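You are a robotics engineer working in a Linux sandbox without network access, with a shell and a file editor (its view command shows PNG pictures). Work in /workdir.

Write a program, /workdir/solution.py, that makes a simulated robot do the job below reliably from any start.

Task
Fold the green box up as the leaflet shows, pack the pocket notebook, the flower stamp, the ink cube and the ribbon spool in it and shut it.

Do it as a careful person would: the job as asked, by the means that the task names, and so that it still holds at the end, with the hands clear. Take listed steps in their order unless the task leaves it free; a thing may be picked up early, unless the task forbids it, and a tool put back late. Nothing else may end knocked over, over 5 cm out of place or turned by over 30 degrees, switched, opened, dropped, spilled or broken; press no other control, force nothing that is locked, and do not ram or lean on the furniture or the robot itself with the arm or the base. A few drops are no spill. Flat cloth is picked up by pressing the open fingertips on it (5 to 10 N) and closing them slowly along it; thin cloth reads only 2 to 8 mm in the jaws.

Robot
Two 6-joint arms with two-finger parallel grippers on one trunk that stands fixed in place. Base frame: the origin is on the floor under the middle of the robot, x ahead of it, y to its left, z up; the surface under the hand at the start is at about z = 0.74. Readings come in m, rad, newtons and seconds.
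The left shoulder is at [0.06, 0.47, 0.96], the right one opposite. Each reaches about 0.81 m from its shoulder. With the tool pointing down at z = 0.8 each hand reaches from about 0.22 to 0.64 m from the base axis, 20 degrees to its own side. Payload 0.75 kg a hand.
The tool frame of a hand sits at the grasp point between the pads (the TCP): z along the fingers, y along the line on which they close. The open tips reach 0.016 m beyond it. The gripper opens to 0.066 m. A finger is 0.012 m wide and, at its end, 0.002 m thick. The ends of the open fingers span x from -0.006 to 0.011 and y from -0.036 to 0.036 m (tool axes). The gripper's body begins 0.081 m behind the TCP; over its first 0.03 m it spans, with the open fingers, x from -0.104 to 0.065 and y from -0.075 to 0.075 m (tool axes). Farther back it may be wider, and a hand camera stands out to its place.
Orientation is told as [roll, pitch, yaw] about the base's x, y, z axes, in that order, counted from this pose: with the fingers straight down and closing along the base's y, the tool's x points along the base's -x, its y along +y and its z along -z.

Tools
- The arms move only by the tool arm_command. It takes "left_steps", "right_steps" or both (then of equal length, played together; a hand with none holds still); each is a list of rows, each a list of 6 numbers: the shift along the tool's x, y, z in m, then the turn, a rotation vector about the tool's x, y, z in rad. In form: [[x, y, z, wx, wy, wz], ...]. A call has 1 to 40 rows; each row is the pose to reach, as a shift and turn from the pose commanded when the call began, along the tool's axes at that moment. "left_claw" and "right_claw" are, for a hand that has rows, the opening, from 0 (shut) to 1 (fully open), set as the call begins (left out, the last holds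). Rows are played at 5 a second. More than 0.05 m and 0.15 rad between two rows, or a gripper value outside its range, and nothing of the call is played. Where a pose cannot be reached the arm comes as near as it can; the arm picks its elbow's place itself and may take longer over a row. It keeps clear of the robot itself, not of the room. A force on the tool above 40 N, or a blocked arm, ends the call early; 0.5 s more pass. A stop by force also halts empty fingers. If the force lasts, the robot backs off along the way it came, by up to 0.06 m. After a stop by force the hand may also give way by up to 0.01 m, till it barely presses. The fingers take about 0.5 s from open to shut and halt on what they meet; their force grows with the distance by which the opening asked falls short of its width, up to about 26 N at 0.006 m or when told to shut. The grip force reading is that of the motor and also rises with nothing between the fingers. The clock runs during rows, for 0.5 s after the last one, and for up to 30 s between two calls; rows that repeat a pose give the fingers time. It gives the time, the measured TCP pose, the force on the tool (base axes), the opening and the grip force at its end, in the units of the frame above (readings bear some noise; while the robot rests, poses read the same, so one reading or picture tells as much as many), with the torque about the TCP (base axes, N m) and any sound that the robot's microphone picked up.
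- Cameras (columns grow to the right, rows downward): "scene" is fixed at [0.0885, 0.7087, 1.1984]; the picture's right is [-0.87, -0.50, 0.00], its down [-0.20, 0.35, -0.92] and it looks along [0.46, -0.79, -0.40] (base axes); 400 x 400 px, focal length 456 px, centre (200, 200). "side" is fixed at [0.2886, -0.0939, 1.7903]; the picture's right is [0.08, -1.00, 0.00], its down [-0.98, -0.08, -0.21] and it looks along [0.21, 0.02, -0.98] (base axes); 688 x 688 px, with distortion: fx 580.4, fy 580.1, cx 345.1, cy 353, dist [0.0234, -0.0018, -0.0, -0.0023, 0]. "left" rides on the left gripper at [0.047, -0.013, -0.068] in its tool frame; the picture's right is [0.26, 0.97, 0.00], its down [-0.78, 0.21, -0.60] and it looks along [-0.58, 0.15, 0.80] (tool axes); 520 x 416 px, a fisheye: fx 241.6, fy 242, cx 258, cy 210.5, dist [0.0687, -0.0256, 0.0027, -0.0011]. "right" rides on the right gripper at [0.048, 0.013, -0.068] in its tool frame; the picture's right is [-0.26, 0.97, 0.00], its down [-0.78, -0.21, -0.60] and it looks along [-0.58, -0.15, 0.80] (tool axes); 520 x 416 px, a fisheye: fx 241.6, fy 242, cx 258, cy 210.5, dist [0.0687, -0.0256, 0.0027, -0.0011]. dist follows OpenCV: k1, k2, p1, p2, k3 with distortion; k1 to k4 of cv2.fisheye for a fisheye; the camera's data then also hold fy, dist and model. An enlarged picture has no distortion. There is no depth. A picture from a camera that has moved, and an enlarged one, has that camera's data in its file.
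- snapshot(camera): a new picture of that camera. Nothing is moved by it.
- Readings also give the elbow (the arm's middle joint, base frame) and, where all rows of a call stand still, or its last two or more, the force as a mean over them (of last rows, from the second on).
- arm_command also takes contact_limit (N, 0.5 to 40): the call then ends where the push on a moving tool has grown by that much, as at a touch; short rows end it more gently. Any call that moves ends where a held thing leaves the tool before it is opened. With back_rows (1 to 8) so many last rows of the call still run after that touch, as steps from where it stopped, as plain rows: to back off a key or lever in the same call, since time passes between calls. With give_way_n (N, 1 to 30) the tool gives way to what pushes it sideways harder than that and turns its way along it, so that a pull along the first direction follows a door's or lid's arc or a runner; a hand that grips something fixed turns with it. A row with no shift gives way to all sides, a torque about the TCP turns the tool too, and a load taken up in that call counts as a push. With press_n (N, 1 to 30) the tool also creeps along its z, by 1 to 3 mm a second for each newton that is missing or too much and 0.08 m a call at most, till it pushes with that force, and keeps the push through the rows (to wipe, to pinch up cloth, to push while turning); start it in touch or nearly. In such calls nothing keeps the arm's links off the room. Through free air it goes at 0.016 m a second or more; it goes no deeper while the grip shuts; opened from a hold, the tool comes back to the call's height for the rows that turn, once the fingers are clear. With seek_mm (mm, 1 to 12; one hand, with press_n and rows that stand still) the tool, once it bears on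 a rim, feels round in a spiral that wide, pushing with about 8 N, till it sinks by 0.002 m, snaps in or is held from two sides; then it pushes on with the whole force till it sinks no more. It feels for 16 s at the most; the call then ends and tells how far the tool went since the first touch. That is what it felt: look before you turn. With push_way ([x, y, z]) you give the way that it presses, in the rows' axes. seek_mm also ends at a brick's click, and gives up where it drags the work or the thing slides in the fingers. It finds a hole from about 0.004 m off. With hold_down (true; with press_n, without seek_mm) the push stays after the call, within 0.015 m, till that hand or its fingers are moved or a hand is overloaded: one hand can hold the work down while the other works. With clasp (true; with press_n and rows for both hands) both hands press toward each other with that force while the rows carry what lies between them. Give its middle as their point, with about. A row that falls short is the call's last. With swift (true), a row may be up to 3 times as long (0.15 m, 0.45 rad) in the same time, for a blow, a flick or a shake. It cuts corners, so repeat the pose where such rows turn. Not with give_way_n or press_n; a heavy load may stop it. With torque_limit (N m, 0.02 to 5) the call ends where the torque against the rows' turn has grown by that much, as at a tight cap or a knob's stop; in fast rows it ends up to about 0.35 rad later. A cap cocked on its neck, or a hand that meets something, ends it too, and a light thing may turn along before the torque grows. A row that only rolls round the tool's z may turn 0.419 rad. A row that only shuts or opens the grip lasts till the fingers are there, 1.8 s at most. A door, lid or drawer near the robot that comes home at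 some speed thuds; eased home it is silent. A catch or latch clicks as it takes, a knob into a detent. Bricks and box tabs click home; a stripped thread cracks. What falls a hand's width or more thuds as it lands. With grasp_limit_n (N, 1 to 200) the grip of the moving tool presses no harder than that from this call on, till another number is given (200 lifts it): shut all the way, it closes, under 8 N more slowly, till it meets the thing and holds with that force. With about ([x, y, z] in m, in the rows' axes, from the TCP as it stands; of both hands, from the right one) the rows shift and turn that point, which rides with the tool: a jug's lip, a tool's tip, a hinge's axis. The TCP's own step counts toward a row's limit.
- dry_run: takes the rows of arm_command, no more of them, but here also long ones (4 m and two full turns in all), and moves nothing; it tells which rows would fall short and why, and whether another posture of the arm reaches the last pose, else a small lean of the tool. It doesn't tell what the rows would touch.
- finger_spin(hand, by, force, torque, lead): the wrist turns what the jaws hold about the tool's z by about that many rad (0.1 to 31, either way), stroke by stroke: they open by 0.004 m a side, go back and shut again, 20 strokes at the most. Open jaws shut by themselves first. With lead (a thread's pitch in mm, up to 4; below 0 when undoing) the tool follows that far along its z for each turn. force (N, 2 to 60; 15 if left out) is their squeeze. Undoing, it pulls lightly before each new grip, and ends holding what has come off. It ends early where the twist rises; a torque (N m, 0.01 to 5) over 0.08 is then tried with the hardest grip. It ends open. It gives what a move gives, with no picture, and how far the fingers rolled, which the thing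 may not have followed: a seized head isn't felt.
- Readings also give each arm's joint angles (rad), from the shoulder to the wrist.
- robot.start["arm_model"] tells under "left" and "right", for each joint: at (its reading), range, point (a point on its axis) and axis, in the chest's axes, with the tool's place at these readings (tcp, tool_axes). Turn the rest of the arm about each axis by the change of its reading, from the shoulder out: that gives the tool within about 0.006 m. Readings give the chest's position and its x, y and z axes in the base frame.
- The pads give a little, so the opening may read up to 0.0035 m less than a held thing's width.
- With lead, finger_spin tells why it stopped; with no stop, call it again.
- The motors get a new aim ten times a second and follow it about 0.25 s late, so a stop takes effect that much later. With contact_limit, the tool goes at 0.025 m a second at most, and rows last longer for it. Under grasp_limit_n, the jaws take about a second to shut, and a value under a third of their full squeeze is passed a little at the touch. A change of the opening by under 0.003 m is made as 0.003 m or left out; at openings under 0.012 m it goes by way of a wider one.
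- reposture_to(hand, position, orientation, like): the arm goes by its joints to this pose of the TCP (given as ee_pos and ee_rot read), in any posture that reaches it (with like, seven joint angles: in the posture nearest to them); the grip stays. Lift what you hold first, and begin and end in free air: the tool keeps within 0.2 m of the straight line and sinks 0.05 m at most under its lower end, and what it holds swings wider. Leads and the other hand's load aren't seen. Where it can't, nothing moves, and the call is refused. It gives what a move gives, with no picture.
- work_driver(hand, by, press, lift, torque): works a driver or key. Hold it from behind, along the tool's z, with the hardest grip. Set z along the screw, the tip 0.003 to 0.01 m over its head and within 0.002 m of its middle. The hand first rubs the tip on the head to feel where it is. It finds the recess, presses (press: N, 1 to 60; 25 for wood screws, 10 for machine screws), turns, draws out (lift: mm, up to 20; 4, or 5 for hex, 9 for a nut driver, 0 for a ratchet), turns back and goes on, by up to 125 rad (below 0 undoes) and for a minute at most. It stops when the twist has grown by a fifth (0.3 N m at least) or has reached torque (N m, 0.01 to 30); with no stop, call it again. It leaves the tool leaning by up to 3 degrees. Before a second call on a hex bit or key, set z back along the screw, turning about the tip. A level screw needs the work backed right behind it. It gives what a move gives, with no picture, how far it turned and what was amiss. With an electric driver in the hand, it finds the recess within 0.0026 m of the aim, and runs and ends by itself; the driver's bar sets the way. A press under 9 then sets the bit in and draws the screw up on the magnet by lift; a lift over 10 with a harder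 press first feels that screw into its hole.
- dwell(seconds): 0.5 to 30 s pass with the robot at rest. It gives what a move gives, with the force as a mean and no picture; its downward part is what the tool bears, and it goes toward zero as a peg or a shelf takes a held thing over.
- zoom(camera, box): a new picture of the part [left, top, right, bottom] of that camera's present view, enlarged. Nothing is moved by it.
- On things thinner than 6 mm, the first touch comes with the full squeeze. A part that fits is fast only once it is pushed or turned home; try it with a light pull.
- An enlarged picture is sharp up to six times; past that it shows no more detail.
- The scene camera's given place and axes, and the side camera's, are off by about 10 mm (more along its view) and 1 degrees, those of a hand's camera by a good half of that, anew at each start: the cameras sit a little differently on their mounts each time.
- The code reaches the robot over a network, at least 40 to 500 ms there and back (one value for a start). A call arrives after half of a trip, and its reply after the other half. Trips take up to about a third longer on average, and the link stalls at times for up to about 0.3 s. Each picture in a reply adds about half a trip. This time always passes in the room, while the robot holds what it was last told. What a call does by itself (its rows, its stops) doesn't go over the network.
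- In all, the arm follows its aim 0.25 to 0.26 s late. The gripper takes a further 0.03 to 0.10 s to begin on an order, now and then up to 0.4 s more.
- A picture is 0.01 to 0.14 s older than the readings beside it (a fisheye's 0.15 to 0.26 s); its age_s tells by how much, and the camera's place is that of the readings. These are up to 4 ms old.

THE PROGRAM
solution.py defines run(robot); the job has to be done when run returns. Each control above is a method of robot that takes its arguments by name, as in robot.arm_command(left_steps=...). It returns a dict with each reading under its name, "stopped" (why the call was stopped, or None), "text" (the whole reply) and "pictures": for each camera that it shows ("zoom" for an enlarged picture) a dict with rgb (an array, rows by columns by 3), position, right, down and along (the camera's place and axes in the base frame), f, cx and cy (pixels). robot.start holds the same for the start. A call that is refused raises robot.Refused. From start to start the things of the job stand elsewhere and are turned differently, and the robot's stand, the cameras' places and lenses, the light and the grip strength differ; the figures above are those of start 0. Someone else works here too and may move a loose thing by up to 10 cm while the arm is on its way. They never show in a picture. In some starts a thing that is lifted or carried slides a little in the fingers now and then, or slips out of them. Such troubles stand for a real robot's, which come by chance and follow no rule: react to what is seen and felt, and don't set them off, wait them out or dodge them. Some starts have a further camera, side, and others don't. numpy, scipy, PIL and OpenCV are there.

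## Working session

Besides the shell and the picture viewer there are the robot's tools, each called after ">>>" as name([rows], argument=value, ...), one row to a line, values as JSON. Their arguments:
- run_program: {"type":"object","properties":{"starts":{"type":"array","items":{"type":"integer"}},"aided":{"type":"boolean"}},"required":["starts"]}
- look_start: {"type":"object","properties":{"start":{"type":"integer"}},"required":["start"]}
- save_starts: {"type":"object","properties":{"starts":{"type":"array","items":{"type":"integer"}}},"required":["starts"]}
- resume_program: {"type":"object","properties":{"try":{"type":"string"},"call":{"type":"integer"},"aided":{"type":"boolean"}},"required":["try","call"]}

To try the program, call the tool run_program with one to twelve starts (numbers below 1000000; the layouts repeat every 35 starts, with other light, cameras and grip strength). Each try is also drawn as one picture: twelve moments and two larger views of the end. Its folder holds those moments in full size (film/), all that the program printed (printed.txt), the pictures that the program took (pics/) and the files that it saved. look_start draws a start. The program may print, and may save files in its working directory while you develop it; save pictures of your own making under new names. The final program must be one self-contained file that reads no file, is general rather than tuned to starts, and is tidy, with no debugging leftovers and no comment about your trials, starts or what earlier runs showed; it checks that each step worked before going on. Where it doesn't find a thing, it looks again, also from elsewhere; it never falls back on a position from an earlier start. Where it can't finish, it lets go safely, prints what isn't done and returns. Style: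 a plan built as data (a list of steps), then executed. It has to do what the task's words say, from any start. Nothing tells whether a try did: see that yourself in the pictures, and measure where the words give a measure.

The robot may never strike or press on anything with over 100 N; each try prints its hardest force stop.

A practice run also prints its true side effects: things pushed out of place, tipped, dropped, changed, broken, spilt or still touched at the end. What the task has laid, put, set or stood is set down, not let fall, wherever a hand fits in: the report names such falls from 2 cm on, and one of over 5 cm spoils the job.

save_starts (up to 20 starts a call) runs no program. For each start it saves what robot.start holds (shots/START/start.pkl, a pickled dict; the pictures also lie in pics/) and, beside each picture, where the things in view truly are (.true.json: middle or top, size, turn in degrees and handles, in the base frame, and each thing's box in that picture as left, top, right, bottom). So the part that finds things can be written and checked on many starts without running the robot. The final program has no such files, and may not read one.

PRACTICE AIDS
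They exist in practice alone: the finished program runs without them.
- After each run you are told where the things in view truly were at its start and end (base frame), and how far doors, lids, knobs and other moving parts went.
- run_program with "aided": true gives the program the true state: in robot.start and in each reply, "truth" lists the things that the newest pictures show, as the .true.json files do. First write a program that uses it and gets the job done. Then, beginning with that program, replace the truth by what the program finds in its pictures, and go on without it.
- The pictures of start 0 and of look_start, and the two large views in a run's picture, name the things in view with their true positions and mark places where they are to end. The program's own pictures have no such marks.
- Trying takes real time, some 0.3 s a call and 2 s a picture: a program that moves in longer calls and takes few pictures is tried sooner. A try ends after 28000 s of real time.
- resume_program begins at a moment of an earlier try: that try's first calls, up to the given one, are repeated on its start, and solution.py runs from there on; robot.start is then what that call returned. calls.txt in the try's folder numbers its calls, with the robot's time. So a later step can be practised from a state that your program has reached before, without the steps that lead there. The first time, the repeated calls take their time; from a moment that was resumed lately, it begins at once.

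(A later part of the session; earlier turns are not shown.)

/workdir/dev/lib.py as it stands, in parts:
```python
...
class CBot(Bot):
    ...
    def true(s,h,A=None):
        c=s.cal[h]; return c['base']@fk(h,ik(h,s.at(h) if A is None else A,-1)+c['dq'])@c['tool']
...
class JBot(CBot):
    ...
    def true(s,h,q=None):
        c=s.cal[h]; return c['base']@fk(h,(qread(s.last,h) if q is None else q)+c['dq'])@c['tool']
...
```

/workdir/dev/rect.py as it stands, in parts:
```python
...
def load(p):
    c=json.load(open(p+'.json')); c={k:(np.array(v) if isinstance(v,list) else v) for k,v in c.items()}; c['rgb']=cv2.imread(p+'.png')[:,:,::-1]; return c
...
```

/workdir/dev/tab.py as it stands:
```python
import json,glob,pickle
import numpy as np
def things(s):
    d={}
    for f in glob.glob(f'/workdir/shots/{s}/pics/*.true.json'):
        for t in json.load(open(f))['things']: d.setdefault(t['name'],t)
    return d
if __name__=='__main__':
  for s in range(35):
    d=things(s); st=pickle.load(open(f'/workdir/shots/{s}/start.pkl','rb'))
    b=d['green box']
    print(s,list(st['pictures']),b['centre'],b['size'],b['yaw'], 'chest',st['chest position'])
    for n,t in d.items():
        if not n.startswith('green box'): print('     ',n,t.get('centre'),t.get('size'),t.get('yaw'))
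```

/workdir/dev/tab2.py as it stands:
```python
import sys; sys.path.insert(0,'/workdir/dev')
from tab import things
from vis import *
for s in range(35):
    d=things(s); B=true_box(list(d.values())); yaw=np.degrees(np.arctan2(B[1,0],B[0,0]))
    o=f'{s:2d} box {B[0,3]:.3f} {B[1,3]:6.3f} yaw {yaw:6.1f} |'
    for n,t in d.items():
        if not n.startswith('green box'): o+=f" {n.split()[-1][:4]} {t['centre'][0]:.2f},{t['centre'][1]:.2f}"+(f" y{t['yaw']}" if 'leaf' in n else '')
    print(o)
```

```bash
cd /workdir; cat dev/lib.py
```

```text
import numpy as np, cv2, pickle, time
from scipy.spatial.transform import Rotation as Rot
np.set_printoptions(precision=4,suppress=True,linewidth=200)
HANDS=('left','right')
DOWN=np.diag([-1.,1,-1])
def unit(v): v=np.array(v,float); return v/np.linalg.norm(v)
def rv(v): return Rot.from_rotvec(v).as_matrix()
def log(R): return Rot.from_matrix(R).as_rotvec()
def pose(p,R):
    T=np.eye(4); T[:3,:3]=R; T[:3,3]=p; return T
def inv(T): return pose(-T[:3,:3].T@T[:3,3],T[:3,:3].T)
def frame(z,y):
    z=unit(z); x=unit(np.cross(y,z)); return np.stack([x,np.cross(z,x),z],1)
def read_pose(r,h): return pose(r[h+'_ee_pos'],Rot.from_euler('xyz',r[h+'_ee_rot']).as_matrix()@DOWN)
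def blend(A,B,t): return pose(A[:3,3]+t*(B[:3,3]-A[:3,3]),A[:3,:3]@rv(t*log(A[:3,:3].T@B[:3,:3])))
def shifted(T,d): T=T.copy(); T[:3,3]+=d; return T
SH={'left':np.array([.06,.47,.96]),'right':np.array([.06,-.47,.96])}
class Bot:
    def __init__(s,robot,cmd=None):
        s.r=robot; s.last=robot.start; s.cmd=cmd or {h:read_pose(robot.start,h) for h in HANDS}; s.n=0; s.truth={}
        s.note(robot.start)
    def note(s,r):
        for t in (r.get('truth') or []): s.truth[t['name']]=t
    def call(s,name,**k):
        r=getattr(s.r,name)(**k); s.n+=1
        if 'left_ee_pos' in r: s.last=r
        s.note(r); return r
    def at(s,h): return read_pose(s.last,h)
    def move(s,left=None,right=None,step=0.03,turn=0.12,hold=0,**k):
        goals={h:(g if isinstance(g,list) else [g]) for h,g in (('left',left),('right',right)) if g is not None}
        rows={h:[] for h in goals}; prev={h:s.cmd[h] for h in goals}
        for i in range(max(map(len,goals.values()))):
            nx={h:g[min(i,len(g)-1)] for h,g in goals.items()}
            n=max(1,*[int(np.ceil(max(np.linalg.norm(nx[h][:3,3]-prev[h][:3,3])/step,np.linalg.norm(log(prev[h][:3,:3].T@nx[h][:3,:3]))/turn))) for h in goals])
            for h in goals: rows[h]+=[blend(prev[h],nx[h],(j+1)/n) for j in range(n)]
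            prev=nx
        for h in goals: rows[h]+=[rows[h][-1]]*hold
        N=len(next(iter(rows.values())))
        for a in range(0,N,40):
            kw=dict(k)
            for h in goals:
                I=inv(s.cmd[h]); kw[h+'_steps']=[[*map(float,(I@T)[:3,3]),*map(float,log((I@T)[:3,:3]))] for T in rows[h][a:a+40]]
            r=s.call('arm_command',**kw)
            if r['stopped']:
                print('STOPPED',r['stopped'])
                for h in goals: s.cmd[h]=s.at(h)
                return r
            for h in goals: s.cmd[h]=rows[h][a:a+40][-1]
        return r
    def repose(s,h,T,**k):
        r=s.call('reposture_to',hand=h,position=T[:3,3].tolist(),orientation=Rot.from_matrix(T[:3,:3]@DOWN).as_euler('xyz').tolist(),**k); s.cmd[h]=T; return r
    def show(s,tag=''):
        for h in HANDS:
            A=s.at(h); print(f'[{s.n}] {tag} {h} at',A[:3,3],'err mm',np.round((A[:3,3]-s.cmd[h][:3,3])*1e3,1),'deg',np.round(np.degrees(log(A[:3,:3]@s.cmd[h][:3,:3].T)),1),'F',s.last[h+'_force'],'w',s.last[h+'_width'],'q',s.last[h+'_joint angles'])
    def snap(s,c): return s.call('snapshot',camera=c)['pictures'][c]
    def zoom_at(s,cam,name,P,size):
        d=np.array(P)-cam['position']; z=d@cam['along']; u=cam['cx']+cam['f']*(d@cam['right'])/z; v=cam['cy']+cam['f']*(d@cam['down'])/z
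        w=cam['f']*size/z/2; W=cam['rgb'].shape[1]; H=cam['rgb'].shape[0]; w=min(w,W/2,H/2)
        u=np.clip(u,w,W-w); v=np.clip(v,w,H-w)
        return s.call('zoom',camera=name,box=[int(u-w),int(v-w),int(u+w),int(v+w)])['pictures']['zoom']
    def angles(s): return {k.replace('green box ',''):t['now'] for k,t in s.truth.items() if 'now' in t}
SG={'left':-1.,'right':1.}
L1=np.hypot(.06,.3); A1=np.arctan2(.06,.3); L2=.3; L3=.1997
LO=np.array([-3.054,-1.815,0.035,-3.054,-1.8326,-3.054]); HI=np.array([3.054,1.2217,3.1067,3.054,2.199,3.054])
def Rz(a): c,s=np.cos(a),np.sin(a); return np.array([[c,-s,0],[s,c,0],[0,0,1.]])
def Ry(a): c,s=np.cos(a),np.sin(a); return np.array([[c,0,s],[0,1.,0],[-s,0,c]])
def Rx(a): c,s=np.cos(a),np.sin(a); return np.array([[1.,0,0],[0,c,-s],[0,s,c]])
def fk(h,q):
    g=SG[h]; Z=Rz(g*q[0]); F=Z@Ry(q[1]+q[2]); R=F@Rz(g*q[3])@Ry(q[4])@Rz(g*q[5])
    return pose(SH[h]+L1*(Z@Ry(q[1]+A1))[:,2]+L2*F[:,2]+L3*R[:,2],R)
def ik(h,T,margin=0.05):
    g=SG[h]; d=T[:3,3]-L3*T[:3,2]-SH[h]; r=np.hypot(d[0],d[1]); c=(d@d-L1**2-L2**2)/(2*L1*L2)
    if abs(c)>0.985: return None
    e=np.arccos(c); up=np.arctan2(r,d[2])-np.arctan2(L2*np.sin(e),L1+L2*c); psi=np.arctan2(d[1],d[0])
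    M=(Rz(psi)@Ry(up+e)).T@T[:3,:3]
    q=np.array([g*psi,up-A1,e+A1,g*np.arctan2(M[1,2],M[0,2]),np.arccos(np.clip(M[2,2],-1,1)),g*np.arctan2(M[2,1],-M[2,0])])
    return q if (q>LO+margin).all() and (q<HI-margin).all() else None
def qread(r,h): return np.delete(np.array(r[h+'_joint angles']),2)
def jpath(h,A,B,n=None):
    a,b=ik(h,A,0),ik(h,B,0); n=n or max(2,int(np.abs(a-b).max()/0.1)+1)
    return [fk(h,a+(b-a)*(i+1)/n) for i in range(n)]
TIP=np.array([0.0035,0,0.016])
def tip_pose(p,z,y,off=(0,0,0)):
    R=frame(z,y); return pose(np.array(p)-R@(TIP+off),R)
class CBot(Bot):
    def __init__(s,robot,cal,cmd=None): super().__init__(robot,cmd); s.cal=cal; s.bias={h:np.zeros(3) for h in HANDS}
    def true(s,h,A=None):
        c=s.cal[h]; return c['base']@fk(h,ik(h,s.at(h) if A is None else A,-1)+c['dq'])@c['tool']
    def toread(s,h,T):
        c=s.cal[h]; q=ik(h,inv(c['base'])@T@inv(c['tool']),-1)
        assert q is not None,('unreachable',h,T)
        return fk(h,q-c['dq'])
    def tip(s,h,off=(0,0,0)): T=s.true(h); return T[:3,3]+T[:3,:3]@(TIP+off)
    def go(s,left=None,right=None,**k):
        g={h:[s.toread(h,shifted(T,s.bias[h])) for T in (p if isinstance(p,list) else [p])] for h,p in (('left',left),('right',right)) if p is not None}
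        return s.move(**g,**k)
    def fly(s,left=None,right=None,**k):
        g={h:s.toread(h,T) for h,T in (('left',left),('right',right)) if T is not None}
        n=max(len(jpath(h,s.cmd[h],T)) for h,T in g.items())
        for h in g: s.bias[h]=np.zeros(3)
        return s.move(**{h:jpath(h,s.cmd[h],T,n) for h,T in g.items()},step=0.045,turn=0.14,**k)
    def settle(s,h,T,n=3,axes=(1,1,1)):
        for i in range(n):
            e=(T[:3,3]-s.true(h)[:3,3])*axes
            if np.linalg.norm(e)<0.0008: break
            s.bias[h]=s.bias[h]+e; s.go(**{h:T},hold=1)
    def rep(s,tag,B,hands=HANDS):
        o=f'[{s.n}] {tag}'
        for h in hands: o+=f" {h[0]}:tip {np.round((inv(B)@[*s.tip(h),1])[:3]*1e3,1)} F {s.last[h+'_force']} w {s.last[h+'_width']}"
        print(o)
    def state(s,cam='side',size=0.45,P=None):
        s.truth={}
        if P is None: s.snap(cam)
        else: s.zoom_at(s.r.start['pictures'][cam] if 'pictures' in s.r.start and cam in s.r.start['pictures'] else s.cams[cam],cam,P,size)
        b=s.truth.get('green box',{})
        print(f'   [{s.n}]',b.get('centre'),b.get('yaw'),b.get('tilt'),{k:v for k,v in s.angles().items() if abs(v)>0.4})
def chain(h,q):
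    g=SG[h]; Z=Rz(g*q[0]); F=Z@Ry(q[1]+q[2]); G=F@Rz(g*q[3]); R=G@Ry(q[4])@Rz(g*q[5])
    E=SH[h]+L1*(Z@Ry(q[1]+A1))[:,2]; W=E+L2*F[:,2]
    ax=np.array([[0,0,g],Z[:,1],Z[:,1],g*F[:,2],G[:,1],g*R[:,2]]); pt=np.array([SH[h],SH[h],E,W,W,W])
    return ax,pt,E,W,R
def grav(h,q):
    ax,pt,E,W,R=chain(h,q)
    m=np.array([.79,.32,.41,.12,.6]); P=np.array([SH[h]+0.68*(E-SH[h]),E+0.35*(W-E),E+0.85*(W-E),W+0.046*R[:,2],W+0.10*R[:,2]-0.025*R[:,0]])
    d=P[None]-pt[:,None]; t=9.81*m*(ax[:,1:2]*d[...,0]-ax[:,0:1]*d[...,1])
    return (t*(np.arange(1,6)[None]>=np.arange(6)[:,None])).sum(1)
def jacv(h,q):
    ax,pt,E,W,R=chain(h,q); return np.cross(ax,W+(L3+.016)*R[:,2]-pt).T
SAG=np.array([0,2.7,1.3,23,9,20])*1e-3; BAND=np.array([1.2,1.0,7,2.7,3.3,2.2])*1e-3; BANDG=np.array([0,1.7,0,0,0,0])*1e-3
COMP=np.array([8,4,4,23,9,20])*1e-3
STD=('clock','chest','stops so far')+tuple(h+k for h in HANDS for k in ('_ee_','_force','_wrist','_width','_gripper','_joint','_elbow',' joints allow'))
class JBot(CBot):
    def __init__(s,robot,cal,state=None):
        super().__init__(robot,cal); s.log=[]; s.saved={}
        s.q={h:qread(robot.start,h) for h in HANDS}; s.dir={h:np.zeros(6) for h in HANDS}; s.trim={h:np.zeros(6) for h in HANDS}; s.F={h:np.zeros(3) for h in HANDS}
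        s.cams=robot.start.get('pictures')
        if state: s.__dict__.update(state)
    def save(s,name):
        pickle.dump({k:getattr(s,k) for k in ('q','dir','trim','F','cmd','n','cams')},open(f'state_{name}.pkl','wb')); print('SAVED',name,s.n)
    def call(s,name,**k):
        r=super().call(name,**k)
        ex=[l for l in r['text'].split('\n') if not l.startswith(STD)]
        if ex and name not in('zoom','snapshot'): print('  TEXT',s.n,ex)
        return r
    def true(s,h,q=None):
        c=s.cal[h]; return c['base']@fk(h,(qread(s.last,h) if q is None else q)+c['dq'])@c['tool']
    def joints(s,h,T):
        c=s.cal[h]; q=ik(h,inv(c['base'])@T@inv(c['tool']),-1)
        assert q is not None,('unreachable',h,T)
        q=q-c['dq']
        assert (q>LO).all() and (q<HI).all(),('limits',h,q)
        return q
    def sync(s,h,T):
        q=s.joints(h,T); s.repose(h,fk(h,q-SAG*grav(h,q))); s.q[h]=q; s.dir[h]=np.zeros(6); s.trim[h]=np.zeros(6); s.F[h]=np.zeros(3)
    def aim(s,h,q,F):
        g=grav(h,q); s.dir[h]=np.clip(s.dir[h]+(q-s.q[h])/0.003,-1,1); s.q[h]=q
        return fk(h,q-SAG*g+(BAND+BANDG*np.abs(g))*s.dir[h]+s.trim[h]+COMP*(jacv(h,q).T@F))
    def play(s,Q,F={},**k):
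        rows={}
        for h,qs in Q.items():
            F1=np.array(F.get(h,s.F[h]),float); n=len(qs); rows[h]=[s.aim(h,q,s.F[h]+(F1-s.F[h])*min(1,(i+1)/min(n,3))) for i,q in enumerate(qs)]; s.F[h]=F1
        r=s.move(**rows,step=0.049,turn=0.148,**k)
        for h in Q: s.log.append((h,s.q[h],ik(h,s.cmd[h],-1),qread(s.last,h),s.dir[h],s.F[h],s.last[h+'_force'],s.last[h+'_wrist_torque']))
        return r
    def go(s,left=None,right=None,F={},step=0.012,turn=0.07,**k):
        goals={h:(g if isinstance(g,list) else [g]) for h,g in (('left',left),('right',right)) if g is not None}
        Q={h:[] for h in goals}; prev={h:s.true(h,s.q[h]) for h in goals}
        for i in range(max(map(len,goals.values()))):
            nx={h:g[min(i,len(g)-1)] for h,g in goals.items()}
            n=max(1,*[int(np.ceil(max(np.linalg.norm(nx[h][:3,3]-prev[h][:3,3])/step,np.linalg.norm(log(prev[h][:3,:3].T@nx[h][:3,:3]))/turn))) for h in goals])
            for h in goals: Q[h]+=[s.joints(h,blend(prev[h],nx[h],(j+1)/n)) for j in range(n)]
            prev=nx
        return s.play(Q,F,**k)
    def fly(s,left=None,right=None,**k):
        g={h:s.joints(h,T) for h,T in (('left',left),('right',right)) if T is not None}
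        n=max(int(np.abs(q-s.q[h]).max()/0.09)+1 for h,q in g.items())
        return s.play({h:[s.q[h]+(q-s.q[h])*(i+1)/n for i in range(n)] for h,q in g.items()},{h:np.zeros(3) for h in g},**k)
    def settle(s,h,n=3,tol=0.0012):
        for i in range(n):
            e=s.q[h]-qread(s.last,h)
            if np.linalg.norm(jacv(h,s.q[h])@e)<tol: break
            s.dir[h]=np.where(np.abs(e)>0.002,np.sign(e),s.dir[h]); s.trim[h]=s.trim[h]+0.7*e*(np.abs(e)>0.001); s.play({h:[s.q[h]]*2})
    def claw(s,h,w,rows=4,**k): return s.play({h:[s.q[h]]*rows},**{h+'_claw':float(np.clip(w/0.066,0,1))},**k)
```

```bash
cd /workdir; cat dev/exp.py; cat solution.py
```

```text
from lib import *
import copy,os
PANELS={'left side':(None,(-86.5,0),(-1,0)),'right side':(None,(86.5,0),(1,0)),
 'left front ear':('left side',(-110.8,-78.3),(0,-1)),'right front ear':('right side',(110.8,-78.3),(0,-1)),
 'left back ear':('left side',(-110.8,78.3),(0,1)),'right back ear':('right side',(110.8,78.3),(0,1)),
 'front wall':(None,(0,-81.6),(0,-1)),'wall top':('front wall',(0,-128.6),(0,-1)),'inner wall':('wall top',(0,-135.2),(0,-1)),
 'back wall':(None,(0,81.6),(0,1)),'lid':('back wall',(0,128.6),(0,1)),'left lid wing':('lid',(-82.1,205),(-1,0)),'right lid wing':('lid',(82.1,205),(1,0)),'lid flap':('lid',(0,281.7),(0,1))}
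rad=np.radians
def flat(n):
    _,p,u=PANELS[n]; u=np.array([*u,0.]); return pose([p[0]/1e3,p[1]/1e3,0],np.stack([np.cross(u,[0,0,1]),u,[0,0,1]],1))
def turn(a): return pose([0,0,0],Rx(rad(a)))
class Box:
    def __init__(s,B): s.B=B; s.a={n:0. for n in PANELS}
    def carry(s,n): return s.B if n is None else s.hinge(n)@turn(s.a[n])@inv(flat(n))
    def hinge(s,n): return s.carry(PANELS[n][0])@flat(n)
def tool(H,p,z,y,off=(0,0,0)): return H@tip_pose(np.array(p,float)/1e3,z,y,np.array(off,float)/1e3)
FLIP=pose([2*TIP[0],0,0],Rz(np.pi))
class X(JBot):
    def __init__(s,robot,resume=None):
        cal=pickle.load(open('/workdir/dev/cal0.pkl','rb')); super().__init__(robot,cal); s.box=Box(shifted(cal['B'],[0,0,-0.0015])); s.states={}
        if resume:
            S=pickle.load(open(f'/workdir/runs/{resume[0]:03d}_start0/states.pkl','rb')); k=max(n for n in S if n<=resume[1]); s.__dict__.update(S[k]); s.n=resume[1]; s.states={n:v for n,v in S.items() if n<=k}
        s.cams=pickle.load(open('/workdir/shots/0/start.pkl','rb'))['pictures']
    def keep(s):
        s.states[s.n]=copy.deepcopy({k:getattr(s,k) for k in ('q','dir','trim','F','cmd','box')}); pickle.dump(s.states,open('states.pkl','wb'))
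    def call(s,name,**k):
        r=Bot.call(s,name,**k)
        ex=[l for l in r['text'].split('\n') if not l.startswith(STD) and 'mean force' not in l]
        if ex and name not in('zoom','snapshot'): print('  TEXT',s.n,ex)
        return r
    def play(s,*a,**k):
        r=super().play(*a,**k)
        if r['stopped'] or 'out of reach' in r['text']:
            for h in a[0]: s.cmd[h]=s.at(h); s.q[h]=qread(s.last,h); s.F[h]=np.zeros(3)
        s.keep(); return r
    def sync(s,*a): super().sync(*a); s.keep()
    def see(s,tag='',cam='scene',size=0.5,P=None):
        s.truth={}
        for c in ([cam] if isinstance(cam,str) else cam): s.zoom_at(s.cams[c],c,s.box.B[:3,3]+[0,0.03,0.03] if P is None else P,size)
        ang=s.angles(); s.box.a.update(ang); b=s.truth.get('green box',{})
        A=[];W=[]
        if b: A.append([0,0,0.]); W.append(b['centre'])
        for n in ang:
            t=s.truth['green box '+n]; p=PANELS[n][0]
            while p is not None and p in ang: p=PANELS[p][0]
            if p is None and n not in('left front ear','right front ear','left back ear','right back ear','left lid wing','right lid wing'):
                A.append((inv(s.box.B)@s.box.hinge(n))[:3,3]); W.append(t['pivot'])
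        if len(A)>2:
            A=np.array(A)[:,:2]; W=np.array(W)[:,:2]; a=A-A.mean(0); w=W-W.mean(0); yaw=np.arctan2((a[:,0]*w[:,1]-a[:,1]*w[:,0]).sum(),(a*w).sum())
            s.box.B=pose([*(W.mean(0)-Rz(yaw)[:2,:2]@A.mean(0)),0.7414],Rz(yaw))
        print(f'   [{s.n}] {tag}',b.get('centre'),round(np.degrees(np.arctan2(s.box.B[1,0],s.box.B[0,0])),1),'tilt',b.get('tilt'),{''.join(w[0] for w in k.split()) if k!='lid' else k:v for k,v in ang.items() if abs(v)>0.9}); s.keep()
    def margin(s,h,Ts):
        c=s.cal[h]; m=9; prev=None
        for T in Ts:
            q=ik(h,inv(c['base'])@T@inv(c['tool']),-9)
            if q is None: return -9
            q=q-c['dq']; m=min(m,(q-LO).min(),(HI-q).min(),q[4]*1.5,(q[2]-0.45)*0.7)
            if prev is not None and np.abs(q-prev).max()>2.5: return -8
            prev=q
        return m
    def flip(s,h,Ts):
        m=[s.margin(h,[T@F for T in Ts]) for F in (np.eye(4),FLIP)]; print('   margins',h,np.round(m,2))
        return np.eye(4) if m[0]>=m[1] else FLIP
    def where(s,tag,H,hands=HANDS): s.rep(tag,H,hands)
    def lift(s,h,d=0.09,**k): return s.go(**{h:shifted(s.true(h,s.q[h]),[0,0,d])},F={h:[0,0,0]},step=0.025,**k)
def grip(H,s,at,roll,lean,w=0,flip=0):
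    """inner finger's low tip corner at (s,*at) in the hinge frame"""
    R=Rx(rad(roll))@Ry(rad(lean)); z=R@[0,0,-1]; y=R@[0,-1,0]; T=tip_pose(np.array([s,*at])/1e3,z,y,(0,w/2e3,0))
    T=shifted(T,-R@[np.sign(lean)*0.0048,0,0])
    return H@T@(FLIP if flip else np.eye(4))

import itertools
def choose(b,fn,**opts):
    best=None
    for v in itertools.product(*opts.values()):
        k=dict(zip(opts,v)); m=min(b.margin(k['h'],fn(**k)),0.3)-0.002*abs(k.get('lean',0))-0.002*abs(k.get('tilt',0))
        if best is None or m>best[0]: best=(m,k)
    print('   choose',round(best[0],2),best[1]); return best[1]
def hover(b,h,T,up=0.1,**k):
    now=b.true(h,b.q[h])
    if now[2,3]<0.74+up: b.go(**{h:shifted(now,[0,0,0.74+up+0.02-now[2,3]])},F={h:[0,0,0]},step=0.025)
    b.fly(**{h:shifted(T,[0,0,0.74+up+0.02-T[2,3]])},**k)
def park(b,h): hover(b,h,pose([0.3,-SG[h]*0.42,0.9],Rz(SG[h]*0.0)@DOWN),0.18)
def side_path(H,L,h,s,lean,flip):
    return [grip(H,s,(-6,60),0,lean,50,flip)]+[grip(H,s,(-6,1.5),t,lean,50,flip) for t in (-3,20,42)]+[grip(H,s,(-15,20),42,lean,0,flip),grip(H,s,(-38,1.5),35,lean,66,flip)]
def raise_panel(b,h,name,s,lean,flip,L=47,S=10,press=15,passes=(25,42),d=6):
    for top in passes:
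        H=b.box.hinge(name); a=rad(b.box.a[name]); w=L*np.cos(a)+d+6
        P=lambda th,w,z=1.5:grip(H,s,(-d,z+th*.04),th,lean,w,flip)
        r0=-2 if a<0.08 else 0
        b.go(**{h:P(r0,w,7),h+'_claw':w/66},F={h:[0,0,0]}); b.settle(h)
        b.go(**{h:P(r0,w)},F={h:[0,0,-press]},hold=2); b.claw(h,0,4,grasp_limit_n=S); w=b.last[h+'_width']*1e3
        b.go(**{h:[P(t,w) for t in np.linspace(r0,top,5)[1:]]},turn=0.1,hold=4); w1=b.last[h+'_width']*1e3
        b.go(**{h:P(top,w+8,3),h+'_claw':(w+8)/66},F={h:[0,0,0]},hold=1); b.see(f'{name} w {w:.1f} {w1:.1f}')
    H=b.box.hinge(name); a=rad(b.box.a[name]); w0=L*np.cos(a); hb=L*np.sin(a)
    b.go(**{h:grip(H,s,(-2,1.5),-3,lean,w0+8,flip),h+'_claw':(w0+8)/66})
    path=[grip(H,s,(L*np.cos(t)-hb/np.tan(t)/2,L*np.sin(t)-hb+3),0,lean,0,flip) for t in np.linspace(a,np.pi/2,7)]
    b.go(**{h:path,h+'_claw':0},grasp_limit_n=200,hold=2); b.see(f'clamp w {b.last[h+"_width"]}')
    return L-hb
def overfold(b,h,name,s,lean,flip,r,a0,a1,P=3,hold=1):
    H=b.box.hinge(name)
    b.go(**{h:[grip(H,s,(r*np.cos(rad(t)),r*np.sin(rad(t))),t-90,lean,0,flip) for t in np.linspace(a0,a1,6)]},F={h:[0,0,-P]},hold=hold)
def cross(b,h,name,s,lean,flip,goal,d=38,roll=35,L=47,wait=10):
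    H=b.box.hinge(name); P=lambda w,z=1.5:grip(H,s,(-d,z+1.5),roll,lean,w,flip)
    b.go(**{h:[P(66,25),P(66,4)],h+'_claw':1},F={h:[0,0,0]}); b.go(**{h:P(66)},F={h:[0,0,-14]},hold=1); b.see('cross ready')
    g=rad(goal); wend=(d*np.sin(g)+3)/np.sin(g-rad(roll))
    for w in np.linspace(66,wend,6)[1:]:
        b.go(**{h:P(w),h+'_claw':w/66},hold=1); b.see(f'cross {w:.1f} {b.last[h+"_width"]}')
    b.call('dwell',seconds=wait)
    for w in np.linspace(wend,66,4)[1:]: b.go(**{h:P(w),h+'_claw':w/66},F={h:[0,0,-6]})
    b.go(**{h:P(66,30)},F={h:[0,0,0]}); b.see('cross done')
SIZE={'ear':(21,56),'side':(78,47),'front wall':(88,47),'inner wall':(81,45),'back wall':(86,47),'lid':(82,153),'wing':(60,39),'flap':(70,39)}
def size(n): return SIZE.get(n) or SIZE[n.split()[-1]]
def lean_R(h,p,lean,spin=0,az=0):
    d=np.array(p[:2])-SH[h][:2]; return Rz(np.arctan2(d[1],d[0])+rad(az))@Ry(-rad(lean))@DOWN@Rz(rad(spin))
def fingers(w=0,which=(-1,1)):
    L=np.arange(0,0.06,0.001); P=[]
    for s in which:
        for y in (w/2+0.095*L,w/2+0.0027+0.398*L):
            for f in np.linspace(0,1,4): P.append(np.stack([(1-f)*(-0.00125-0.35*L)+f*(0.0083+0.215*L),s*y,0.016-L],1))
    return np.concatenate(P)
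def push_pose(H,n,a,s,r,R,w=0,which=(-1,1),gap=0):
    Pn=H@turn(a); off=TIP+[0,np.mean(which)*w/2,0]; T=pose((Pn@[s/1e3,r/1e3,0,1])[:3]-R@off,R)
    M=inv(Pn)@T; P=fingers(w,which)@M[:3,:3].T+M[:3,3]; hw,L=size(n)
    ok=(np.abs(P[:,0])<hw/1e3)&(P[:,1]<L/1e3)&(P[:,1]>0)
    return shifted(T,-Pn[:3,2]*(P[ok,2].max()+0.0015+gap/1e3))
def tipat(p,R): return pose(np.array(p)-R@TIP,R)
def hold(b,h,xy,force=14,leans=(25,30,35)):
    p=(b.box.B@[xy[0]/1e3,xy[1]/1e3,0.0015,1])[:3]
    fn=lambda h,lean:[tipat(p+[0,0,0.0048*np.sin(rad(lean))+z],lean_R(h,p,lean)) for z in (0.08,0.004,0)]
    k=choose(b,fn,h=[h],lean=leans); T=fn(**k)
    hover(b,h,T[0],**{h+'_claw':0}); b.go(**{h:T[1]},step=0.02); b.go(**{h:T[2]},F={h:[0,0,-force]},hold=1)
def ear(b,h,n,goal=140,wait=10):
    H=b.box.hinge(n); up=np.sign(H[2,0]); s=up*8
    def fn(h,lean,spin):
        R=lean_R(h,H[:3,3],lean,spin); return [push_pose(H,n,0,s,36,R,gap=12)]+[push_pose(H,n,a,s,36,R) for a in np.linspace(0,goal,15)]
    k=choose(b,fn,h=[h],lean=(10,15,20,25,30,36,42),spin=(0,)); T=fn(**k)
    hover(b,h,T[0],0.08,**{h+'_claw':0}); b.go(**{h:T[0]},step=0.02); b.go(**{h:T[1:]}); b.see(n,cam='side'); b.call('dwell',seconds=wait)
    b.go(**{h:T[-2:6:-1]}); b.lift(h,0.06); b.see('free',cam='side')
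import sys
sys.path.insert(0,'/workdir/dev')
from exp import *
def run(robot):
    v=int(open('/workdir/dev/ctr').read()); open('/workdir/dev/ctr','w').write(str(v+1))
    S,press,deep=[(10,15,0),(16,18,0),(16,18,1),(10,15,1)][v]
    import io,contextlib
    b=X(robot); out=[]
    with contextlib.redirect_stdout(io.StringIO()):
      b.see()
      for h in HANDS: b.sync(h,pose([0.3,-SG[h]*0.42,0.98],DOWN))
      for n,h,L,ss in (('inner wall','right',44.8,(0,)),('left side','right',47,(-20,0,20)),('right side','right',47,(-20,0,20,50)),('left lid wing','left',39.2,(0,15,30)),('right lid wing','left',39.2,(-30,-15,0)),('lid flap','left',38.8,(-20,0,20))):
        b.see(cam='side'); H=b.box.hinge(n); d=7
        k=choose(b,lambda h,s,lean,flip:[grip(H,s,(-d,60),0,lean,50,flip)]+[grip(H,s,(-d,1.5),t,lean,50,flip) for t in (-3,20,35)],h=[h],s=ss,lean=(-30,-20,-10,0,10,20,30),flip=(0,1))
        P=lambda th,w,z=1.5:grip(H,k['s'],(-d,z+th*.04),th,k['lean'],w,k['flip']); w=L+d+6
        hover(b,h,P(-2,w)); b.go(**{h:P(-2,w,7),h+'_claw':w/66},F={h:[0,0,0]}); b.settle(h)
        b.go(**{h:P(-2,w)},F={h:[0,0,-press]},hold=2); tq=H[:3,0]@b.last[h+'_wrist_torque']; b.claw(h,0,4,grasp_limit_n=S); w=b.last[h+'_width']*1e3; g0=b.last[h+'_gripper_force']
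        if deep: b.go(**{h:P(-4,w,2.5)},hold=1)
        w2=b.last[h+'_width']*1e3
        b.go(**{h:[P(t,w) for t in np.linspace(-2,35,5)[1:]]},turn=0.1); w1=b.last[h+'_width']*1e3; g1=b.last[h+'_gripper_force']
        b.go(**{h:P(35,w+8,3),h+'_claw':(w+8)/66},F={h:[0,0,0]},hold=1); park(b,h); b.see(cam='side')
        out.append(f"{n} lean {k['lean']} tq {tq:.2f} w-L {w-L:.1f} {w2-L:.1f} {w1-L:.1f} g {g0} {g1} rest {b.box.a[n]}")
    print(S,press,deep); print('\n'.join(out))
```

View /workdir/start0/pics/000_side.png

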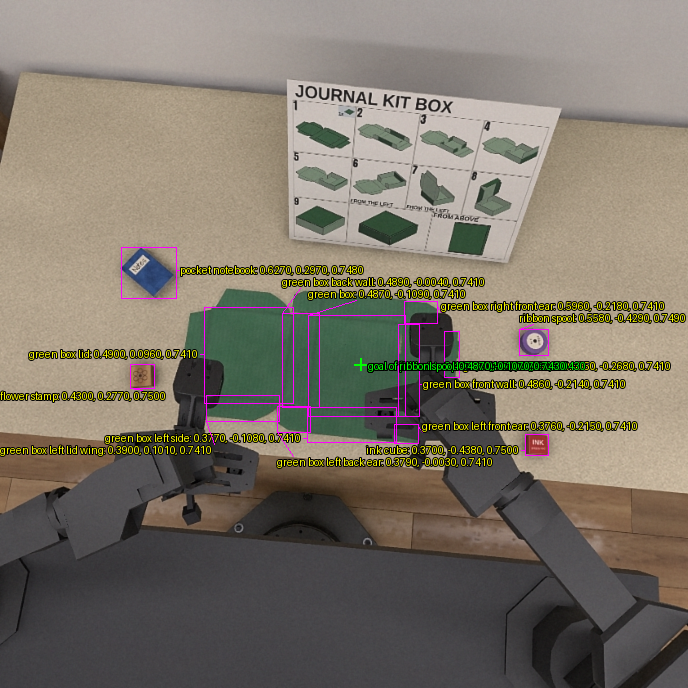

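```bash
cd /workdir; python3 dev/tab2.py; ls shots/0 shots/0/pics pics; python3 - <<'E'
import json
d=json.load(open('shots/0/pics/000_side.true.json'))
for t in d if isinstance(d,list) else d.get('things',d): print(json.dumps(t)[:420])
E
```

```text
 0 box 0.487 -0.109 yaw   -0.8 | note 0.63,0.30 stam 0.43,0.28 cube 0.37,-0.44 spoo 0.56,-0.43
 1 box 0.408 -0.031 yaw   30.6 | note 0.57,0.26 stam 0.51,0.41 cube 0.26,-0.43 spoo 0.28,-0.31
 2 box 0.414 -0.011 yaw -152.9 | note 0.52,0.35 stam 0.31,0.42 cube 0.57,-0.36 spoo 0.34,-0.25
 3 box 0.462 -0.072 yaw   11.6 | note 0.43,0.45 stam 0.41,0.31 cube 0.36,-0.30 spoo 0.52,-0.43
 4 box 0.376  0.078 yaw  -24.7 | note 0.37,0.53 stam 0.27,0.38 cube 0.44,-0.26 spoo 0.52,-0.40
 5 box 0.379 -0.008 yaw    0.3 | note 0.55,0.34 stam 0.40,0.36 cube 0.56,-0.30 spoo 0.67,-0.30
 6 box 0.373  0.016 yaw    7.1 | note 0.55,0.44 stam 0.57,0.28 cube 0.41,-0.25 spoo 0.28,-0.33
 7 box 0.462 -0.037 yaw   -3.6 | note 0.28,0.38 stam 0.30,0.28 cube 0.40,-0.50 spoo 0.44,-0.43
 8 box 0.386 -0.045 yaw   20.5 | note 0.44,0.30 stam 0.52,0.42 cube 0.50,-0.25 spoo 0.41,-0.45
 9 box 0.423 -0.082 yaw   28.5 | note 0.44,0.39 stam 0.48,0.26 cube 0.41,-0.34 spoo 0.32,-0.37
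10 box 0.456  0.056 yaw  169.6 | note 0.28,0.15 stam 0.45,0.36 cube 0.60,-0.30 spoo 0.29,-0.30
11 box 0.361 -0.136 yaw    2.4 | note 0.47,0.22 stam 0.39,0.24 cube 0.45,-0.46 spoo 0.54,-0.39
12 box 0.324  0.016 yaw   27.4 | note 0.33,0.41 stam 0.43,0.27 cube 0.47,-0.25 spoo 0.35,-0.25
13 box 0.363  0.111 yaw   21.7 | note 0.61,0.39 stam 0.46,0.33 cube 0.47,-0.20 spoo 0.46,-0.36
14 box 0.312 -0.069 yaw -174.0 | note 0.44,0.24 stam 0.57,0.36 cube 0.45,-0.39 spoo 0.36,-0.46
15 box 0.481  0.023 yaw  -14.7 | note 0.45,0.42 stam 0.37,0.27 cube 0.45,-0.38 spoo 0.61,-0.30
16 box 0.422 -0.018 yaw  -30.0 | note 0.36,0.28 stam 0.52,0.36 cube 0.47,-0.47 spoo 0.37,-0.32
17 box 0.366  0.009 yaw -156.1 | note 0.38,0.29 stam 0.28,0.30 cube 0.56,-0.36 spoo 0.33,-0.45
18 box 0.416 -0.033 yaw -162.0 | note 0.67,0.28 stam 0.36,0.26 cube 0.28,-0.28 spoo 0.66,-0.44
19 box 0.286 -0.124 yaw    2.3 | note 0.33,0.37 stam 0.43,0.23 cube 0.52,-0.31 spoo 0.42,-0.37
20 box 0.462 -0.135 yaw    8.6 | note 0.45,0.28 stam 0.53,0.38 cube 0.51,-0.42 spoo 0.69,-0.49
21 box 0.364 -0.060 yaw  -16.8 | note 0.43,0.34 stam 0.43,0.46 cube 0.42,-0.31 spoo 0.58,-0.39
22 box 0.337 -0.133 yaw   29.1 | note 0.37,0.32 stam 0.29,0.20 cube 0.26,-0.35 spoo 0.43,-0.37
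23 box 0.460  0.202 yaw  166.2 | note 0.34,0.55 stam 0.26,0.33 cube 0.34,-0.35 spoo 0.34,-0.23
24 box 0.284  0.220 yaw -158.4 | note 0.27,0.48 stam 0.38,0.46 cube 0.28,-0.14 spoo 0.37,-0.24
25 box 0.421  0.032 yaw   17.4 | note 0.58,0.40 stam 0.57,0.23 cube 0.60,-0.47 spoo 0.44,-0.34
26 box 0.435  0.084 yaw  -25.0 | note 0.30,0.48 stam 0.44,0.46 cube 0.43,-0.28 spoo 0.36,-0.24
27 box 0.402 -0.125 yaw  -18.9 | note 0.30,0.14 stam 0.36,0.32 cube 0.40,-0.39 spoo 0.48,-0.40
28 box 0.443 -0.070 yaw   -9.3 | note 0.25,0.38 stam 0.23,0.24 cube 0.23,-0.43 spoo 0.32,-0.37
29 box 0.406 -0.152 yaw   39.1 | note 0.47,0.16 stam 0.40,0.36 cube 0.32,-0.35 spoo 0.40,-0.41
30 box 0.400 -0.056 yaw   42.3 | note 0.30,0.38 stam 0.47,0.30 cube 0.54,-0.38 spoo 0.44,-0.31
31 box 0.421 -0.150 yaw    8.4 | note 0.44,0.25 stam 0.52,0.35 cube 0.33,-0.44 spoo 0.44,-0.40
32 box 0.410  0.154 yaw  -10.8 | note 0.60,0.55 stam 0.69,0.30 cube 0.43,-0.32 spoo 0.43,-0.14
33 box 0.436 -0.004 yaw   24.8 | note 0.53,0.31 stam 0.42,0.42 cube 0.33,-0.41 spoo 0.39,-0.30
34 box 0.331  0.099 yaw -138.1 | note 0.29,0.37 stam 0.42,0.33 cube 0.29,-0.33 spoo 0.56,-0.21 leaf 0.65,0.17 y-76.0
pics:

shots/0:
pics
start.pkl

shots/0/pics:
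000_left.json
000_left.png
000_left.true.json
000_right.json
000_right.png
000_right.true.json
000_scene.json
000_scene.png
000_scene.true.json
000_side.json
000_side.png
000_side.true.json
{"name": "green box", "centre": [0.487, -0.109, 0.741], "size": [0.173, 0.163, 0.003], "yaw": -1.0, "tilt": 0, "foot_top_z": [0.74, 0.743], "box": [308, 315, 405, 416]}
{"name": "pocket notebook", "centre": [0.627, 0.297, 0.748], "size": [0.055, 0.085, 0.016], "yaw": -35.0, "tilt": 0, "foot_top_z": [0.74, 0.756], "box": [121, 247, 176, 298]}
{"name": "green box inside", "top": [0.487, -0.107, 0.743], "size": [0.146, 0.126], "yaw": -1.0}
{"name": "flower stamp", "centre": [0.43, 0.277, 0.75], "size": [0.038, 0.038, 0.02], "yaw": 10.0, "tilt": 0, "foot_top_z": [0.74, 0.76], "box": [130, 364, 154, 388]}
{"name": "ink cube", "centre": [0.37, -0.438, 0.75], "size": [0.034, 0.034, 0.02], "yaw": -88.0, "tilt": 0, "foot_top_z": [0.74, 0.76], "box": [525, 434, 548, 455]}
{"name": "ribbon spool", "centre": [0.558, -0.429, 0.749], "size": [0.046, 0.046, 0.018], "yaw": -169.0, "tilt": 0, "foot_top_z": [0.74, 0.758], "box": [519, 329, 548, 355]}
{"name": "green box left front ear", "centre": [0.376, -0.215, 0.741], "handles": [[0.385, -0.238, 0.741]], "moves": "turns", "axis": [-1.0, 0.01, 0.0], "pivot": [0.376, -0.186, 0.741], "now": -0.0, "shut_open": [90.0, 0.0], "box": [394, 424, 418, 443]}
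{"name": "green box left side", "centre": [0.377, -0.108, 0.741], "moves": "turns", "axis": [0.01, 1.0, 0.0], "pivot": [0.401, -0.108, 0.741], "now": 0.0, "shut_open": [90.0, 0.0], "box": [307, 407, 396, 442]}
{"name": "green box front wall", "centre": [0.486, -0.214, 0.741], "moves": "turns", "axis": [-1.0, 0.01, 0.0], "pivot": [0.486, -0.191, 0.741], "now": -0.0, "shut_open": [90.0, 0.0], "box": [398, 324, 419, 416]}
{"name": "green box wall top", "centre": [0.486, -0.241, 0.741], "moves": "turns", "axis": [-1.0, 0.01, 0.0], "pivot": [0.486, -0.238, 0.741], "now": -0.0, "shut_open": [90.0, 0.0]}
{"name": "green box inner wall", "centre": [0.485, -0.268, 0.741], "handles": [[0.485, -0.283, 0.741]], "moves": "turns", "axis": [-1.0, 0.01, 0.0], "pivot": [0.486, -0.244, 0.741], "now": 0.0, "shut_open": [90.0, 0.0], "box": [444, 331, 459, 377]}
{"name": "green box left lid wing", "centre": [0.39, 0.101, 0.741], "handles": [[0.377, 0.111, 0.741]], "moves": "turns", "axis": [0.01, 1.0, 0.0], "pivot": [0.408, 0.097, 0.741], "now": 0.0, "shut_open": [90.0, 0.0], "box": [206, 395, 279, 421]}
{"name": "green box left back ear", "centre": [0.379, -0.003, 0.741], "handles": [[0.388, 0.017, 0.741]], "moves": "turns", "axis": [1.0, -0.01, 0.0], "pivot": [0.378, -0.029, 0.741], "now": 0.0, "shut_open": [90.0, 0.0], "box": [277, 406, 310, 432]}
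{"name": "green box back wall", "centre": [0.489, -0.004, 0.741], "moves": "turns", "axis": [1.0, -0.01, 0.0], "pivot": [0.488, -0.028, 0.741], "now": -0.0, "shut_open": [90.0, 0.0], "box": [282, 313, 319, 407]}
{"name": "green box right front ear", "centre": [0.596, -0.218, 0.741], "handles": [[0.591, -0.241, 0.741]], "moves": "turns", "axis": [-1.0, 0.01, 0.0], "pivot": [0.597, -0.189, 0.741], "now": -0.0, "shut_open": [90.0, 0.0], "box": [404, 301, 437, 323]}
{"name": "green box lid", "centre": [0.49, 0.096, 0.741], "moves": "turns", "axis": [1.0, -0.01, 0.0], "pivot": [0.489, 0.019, 0.741], "now": 0.0, "shut_open": [90.0, 0.0], "box": [204, 307, 293, 403]}
```

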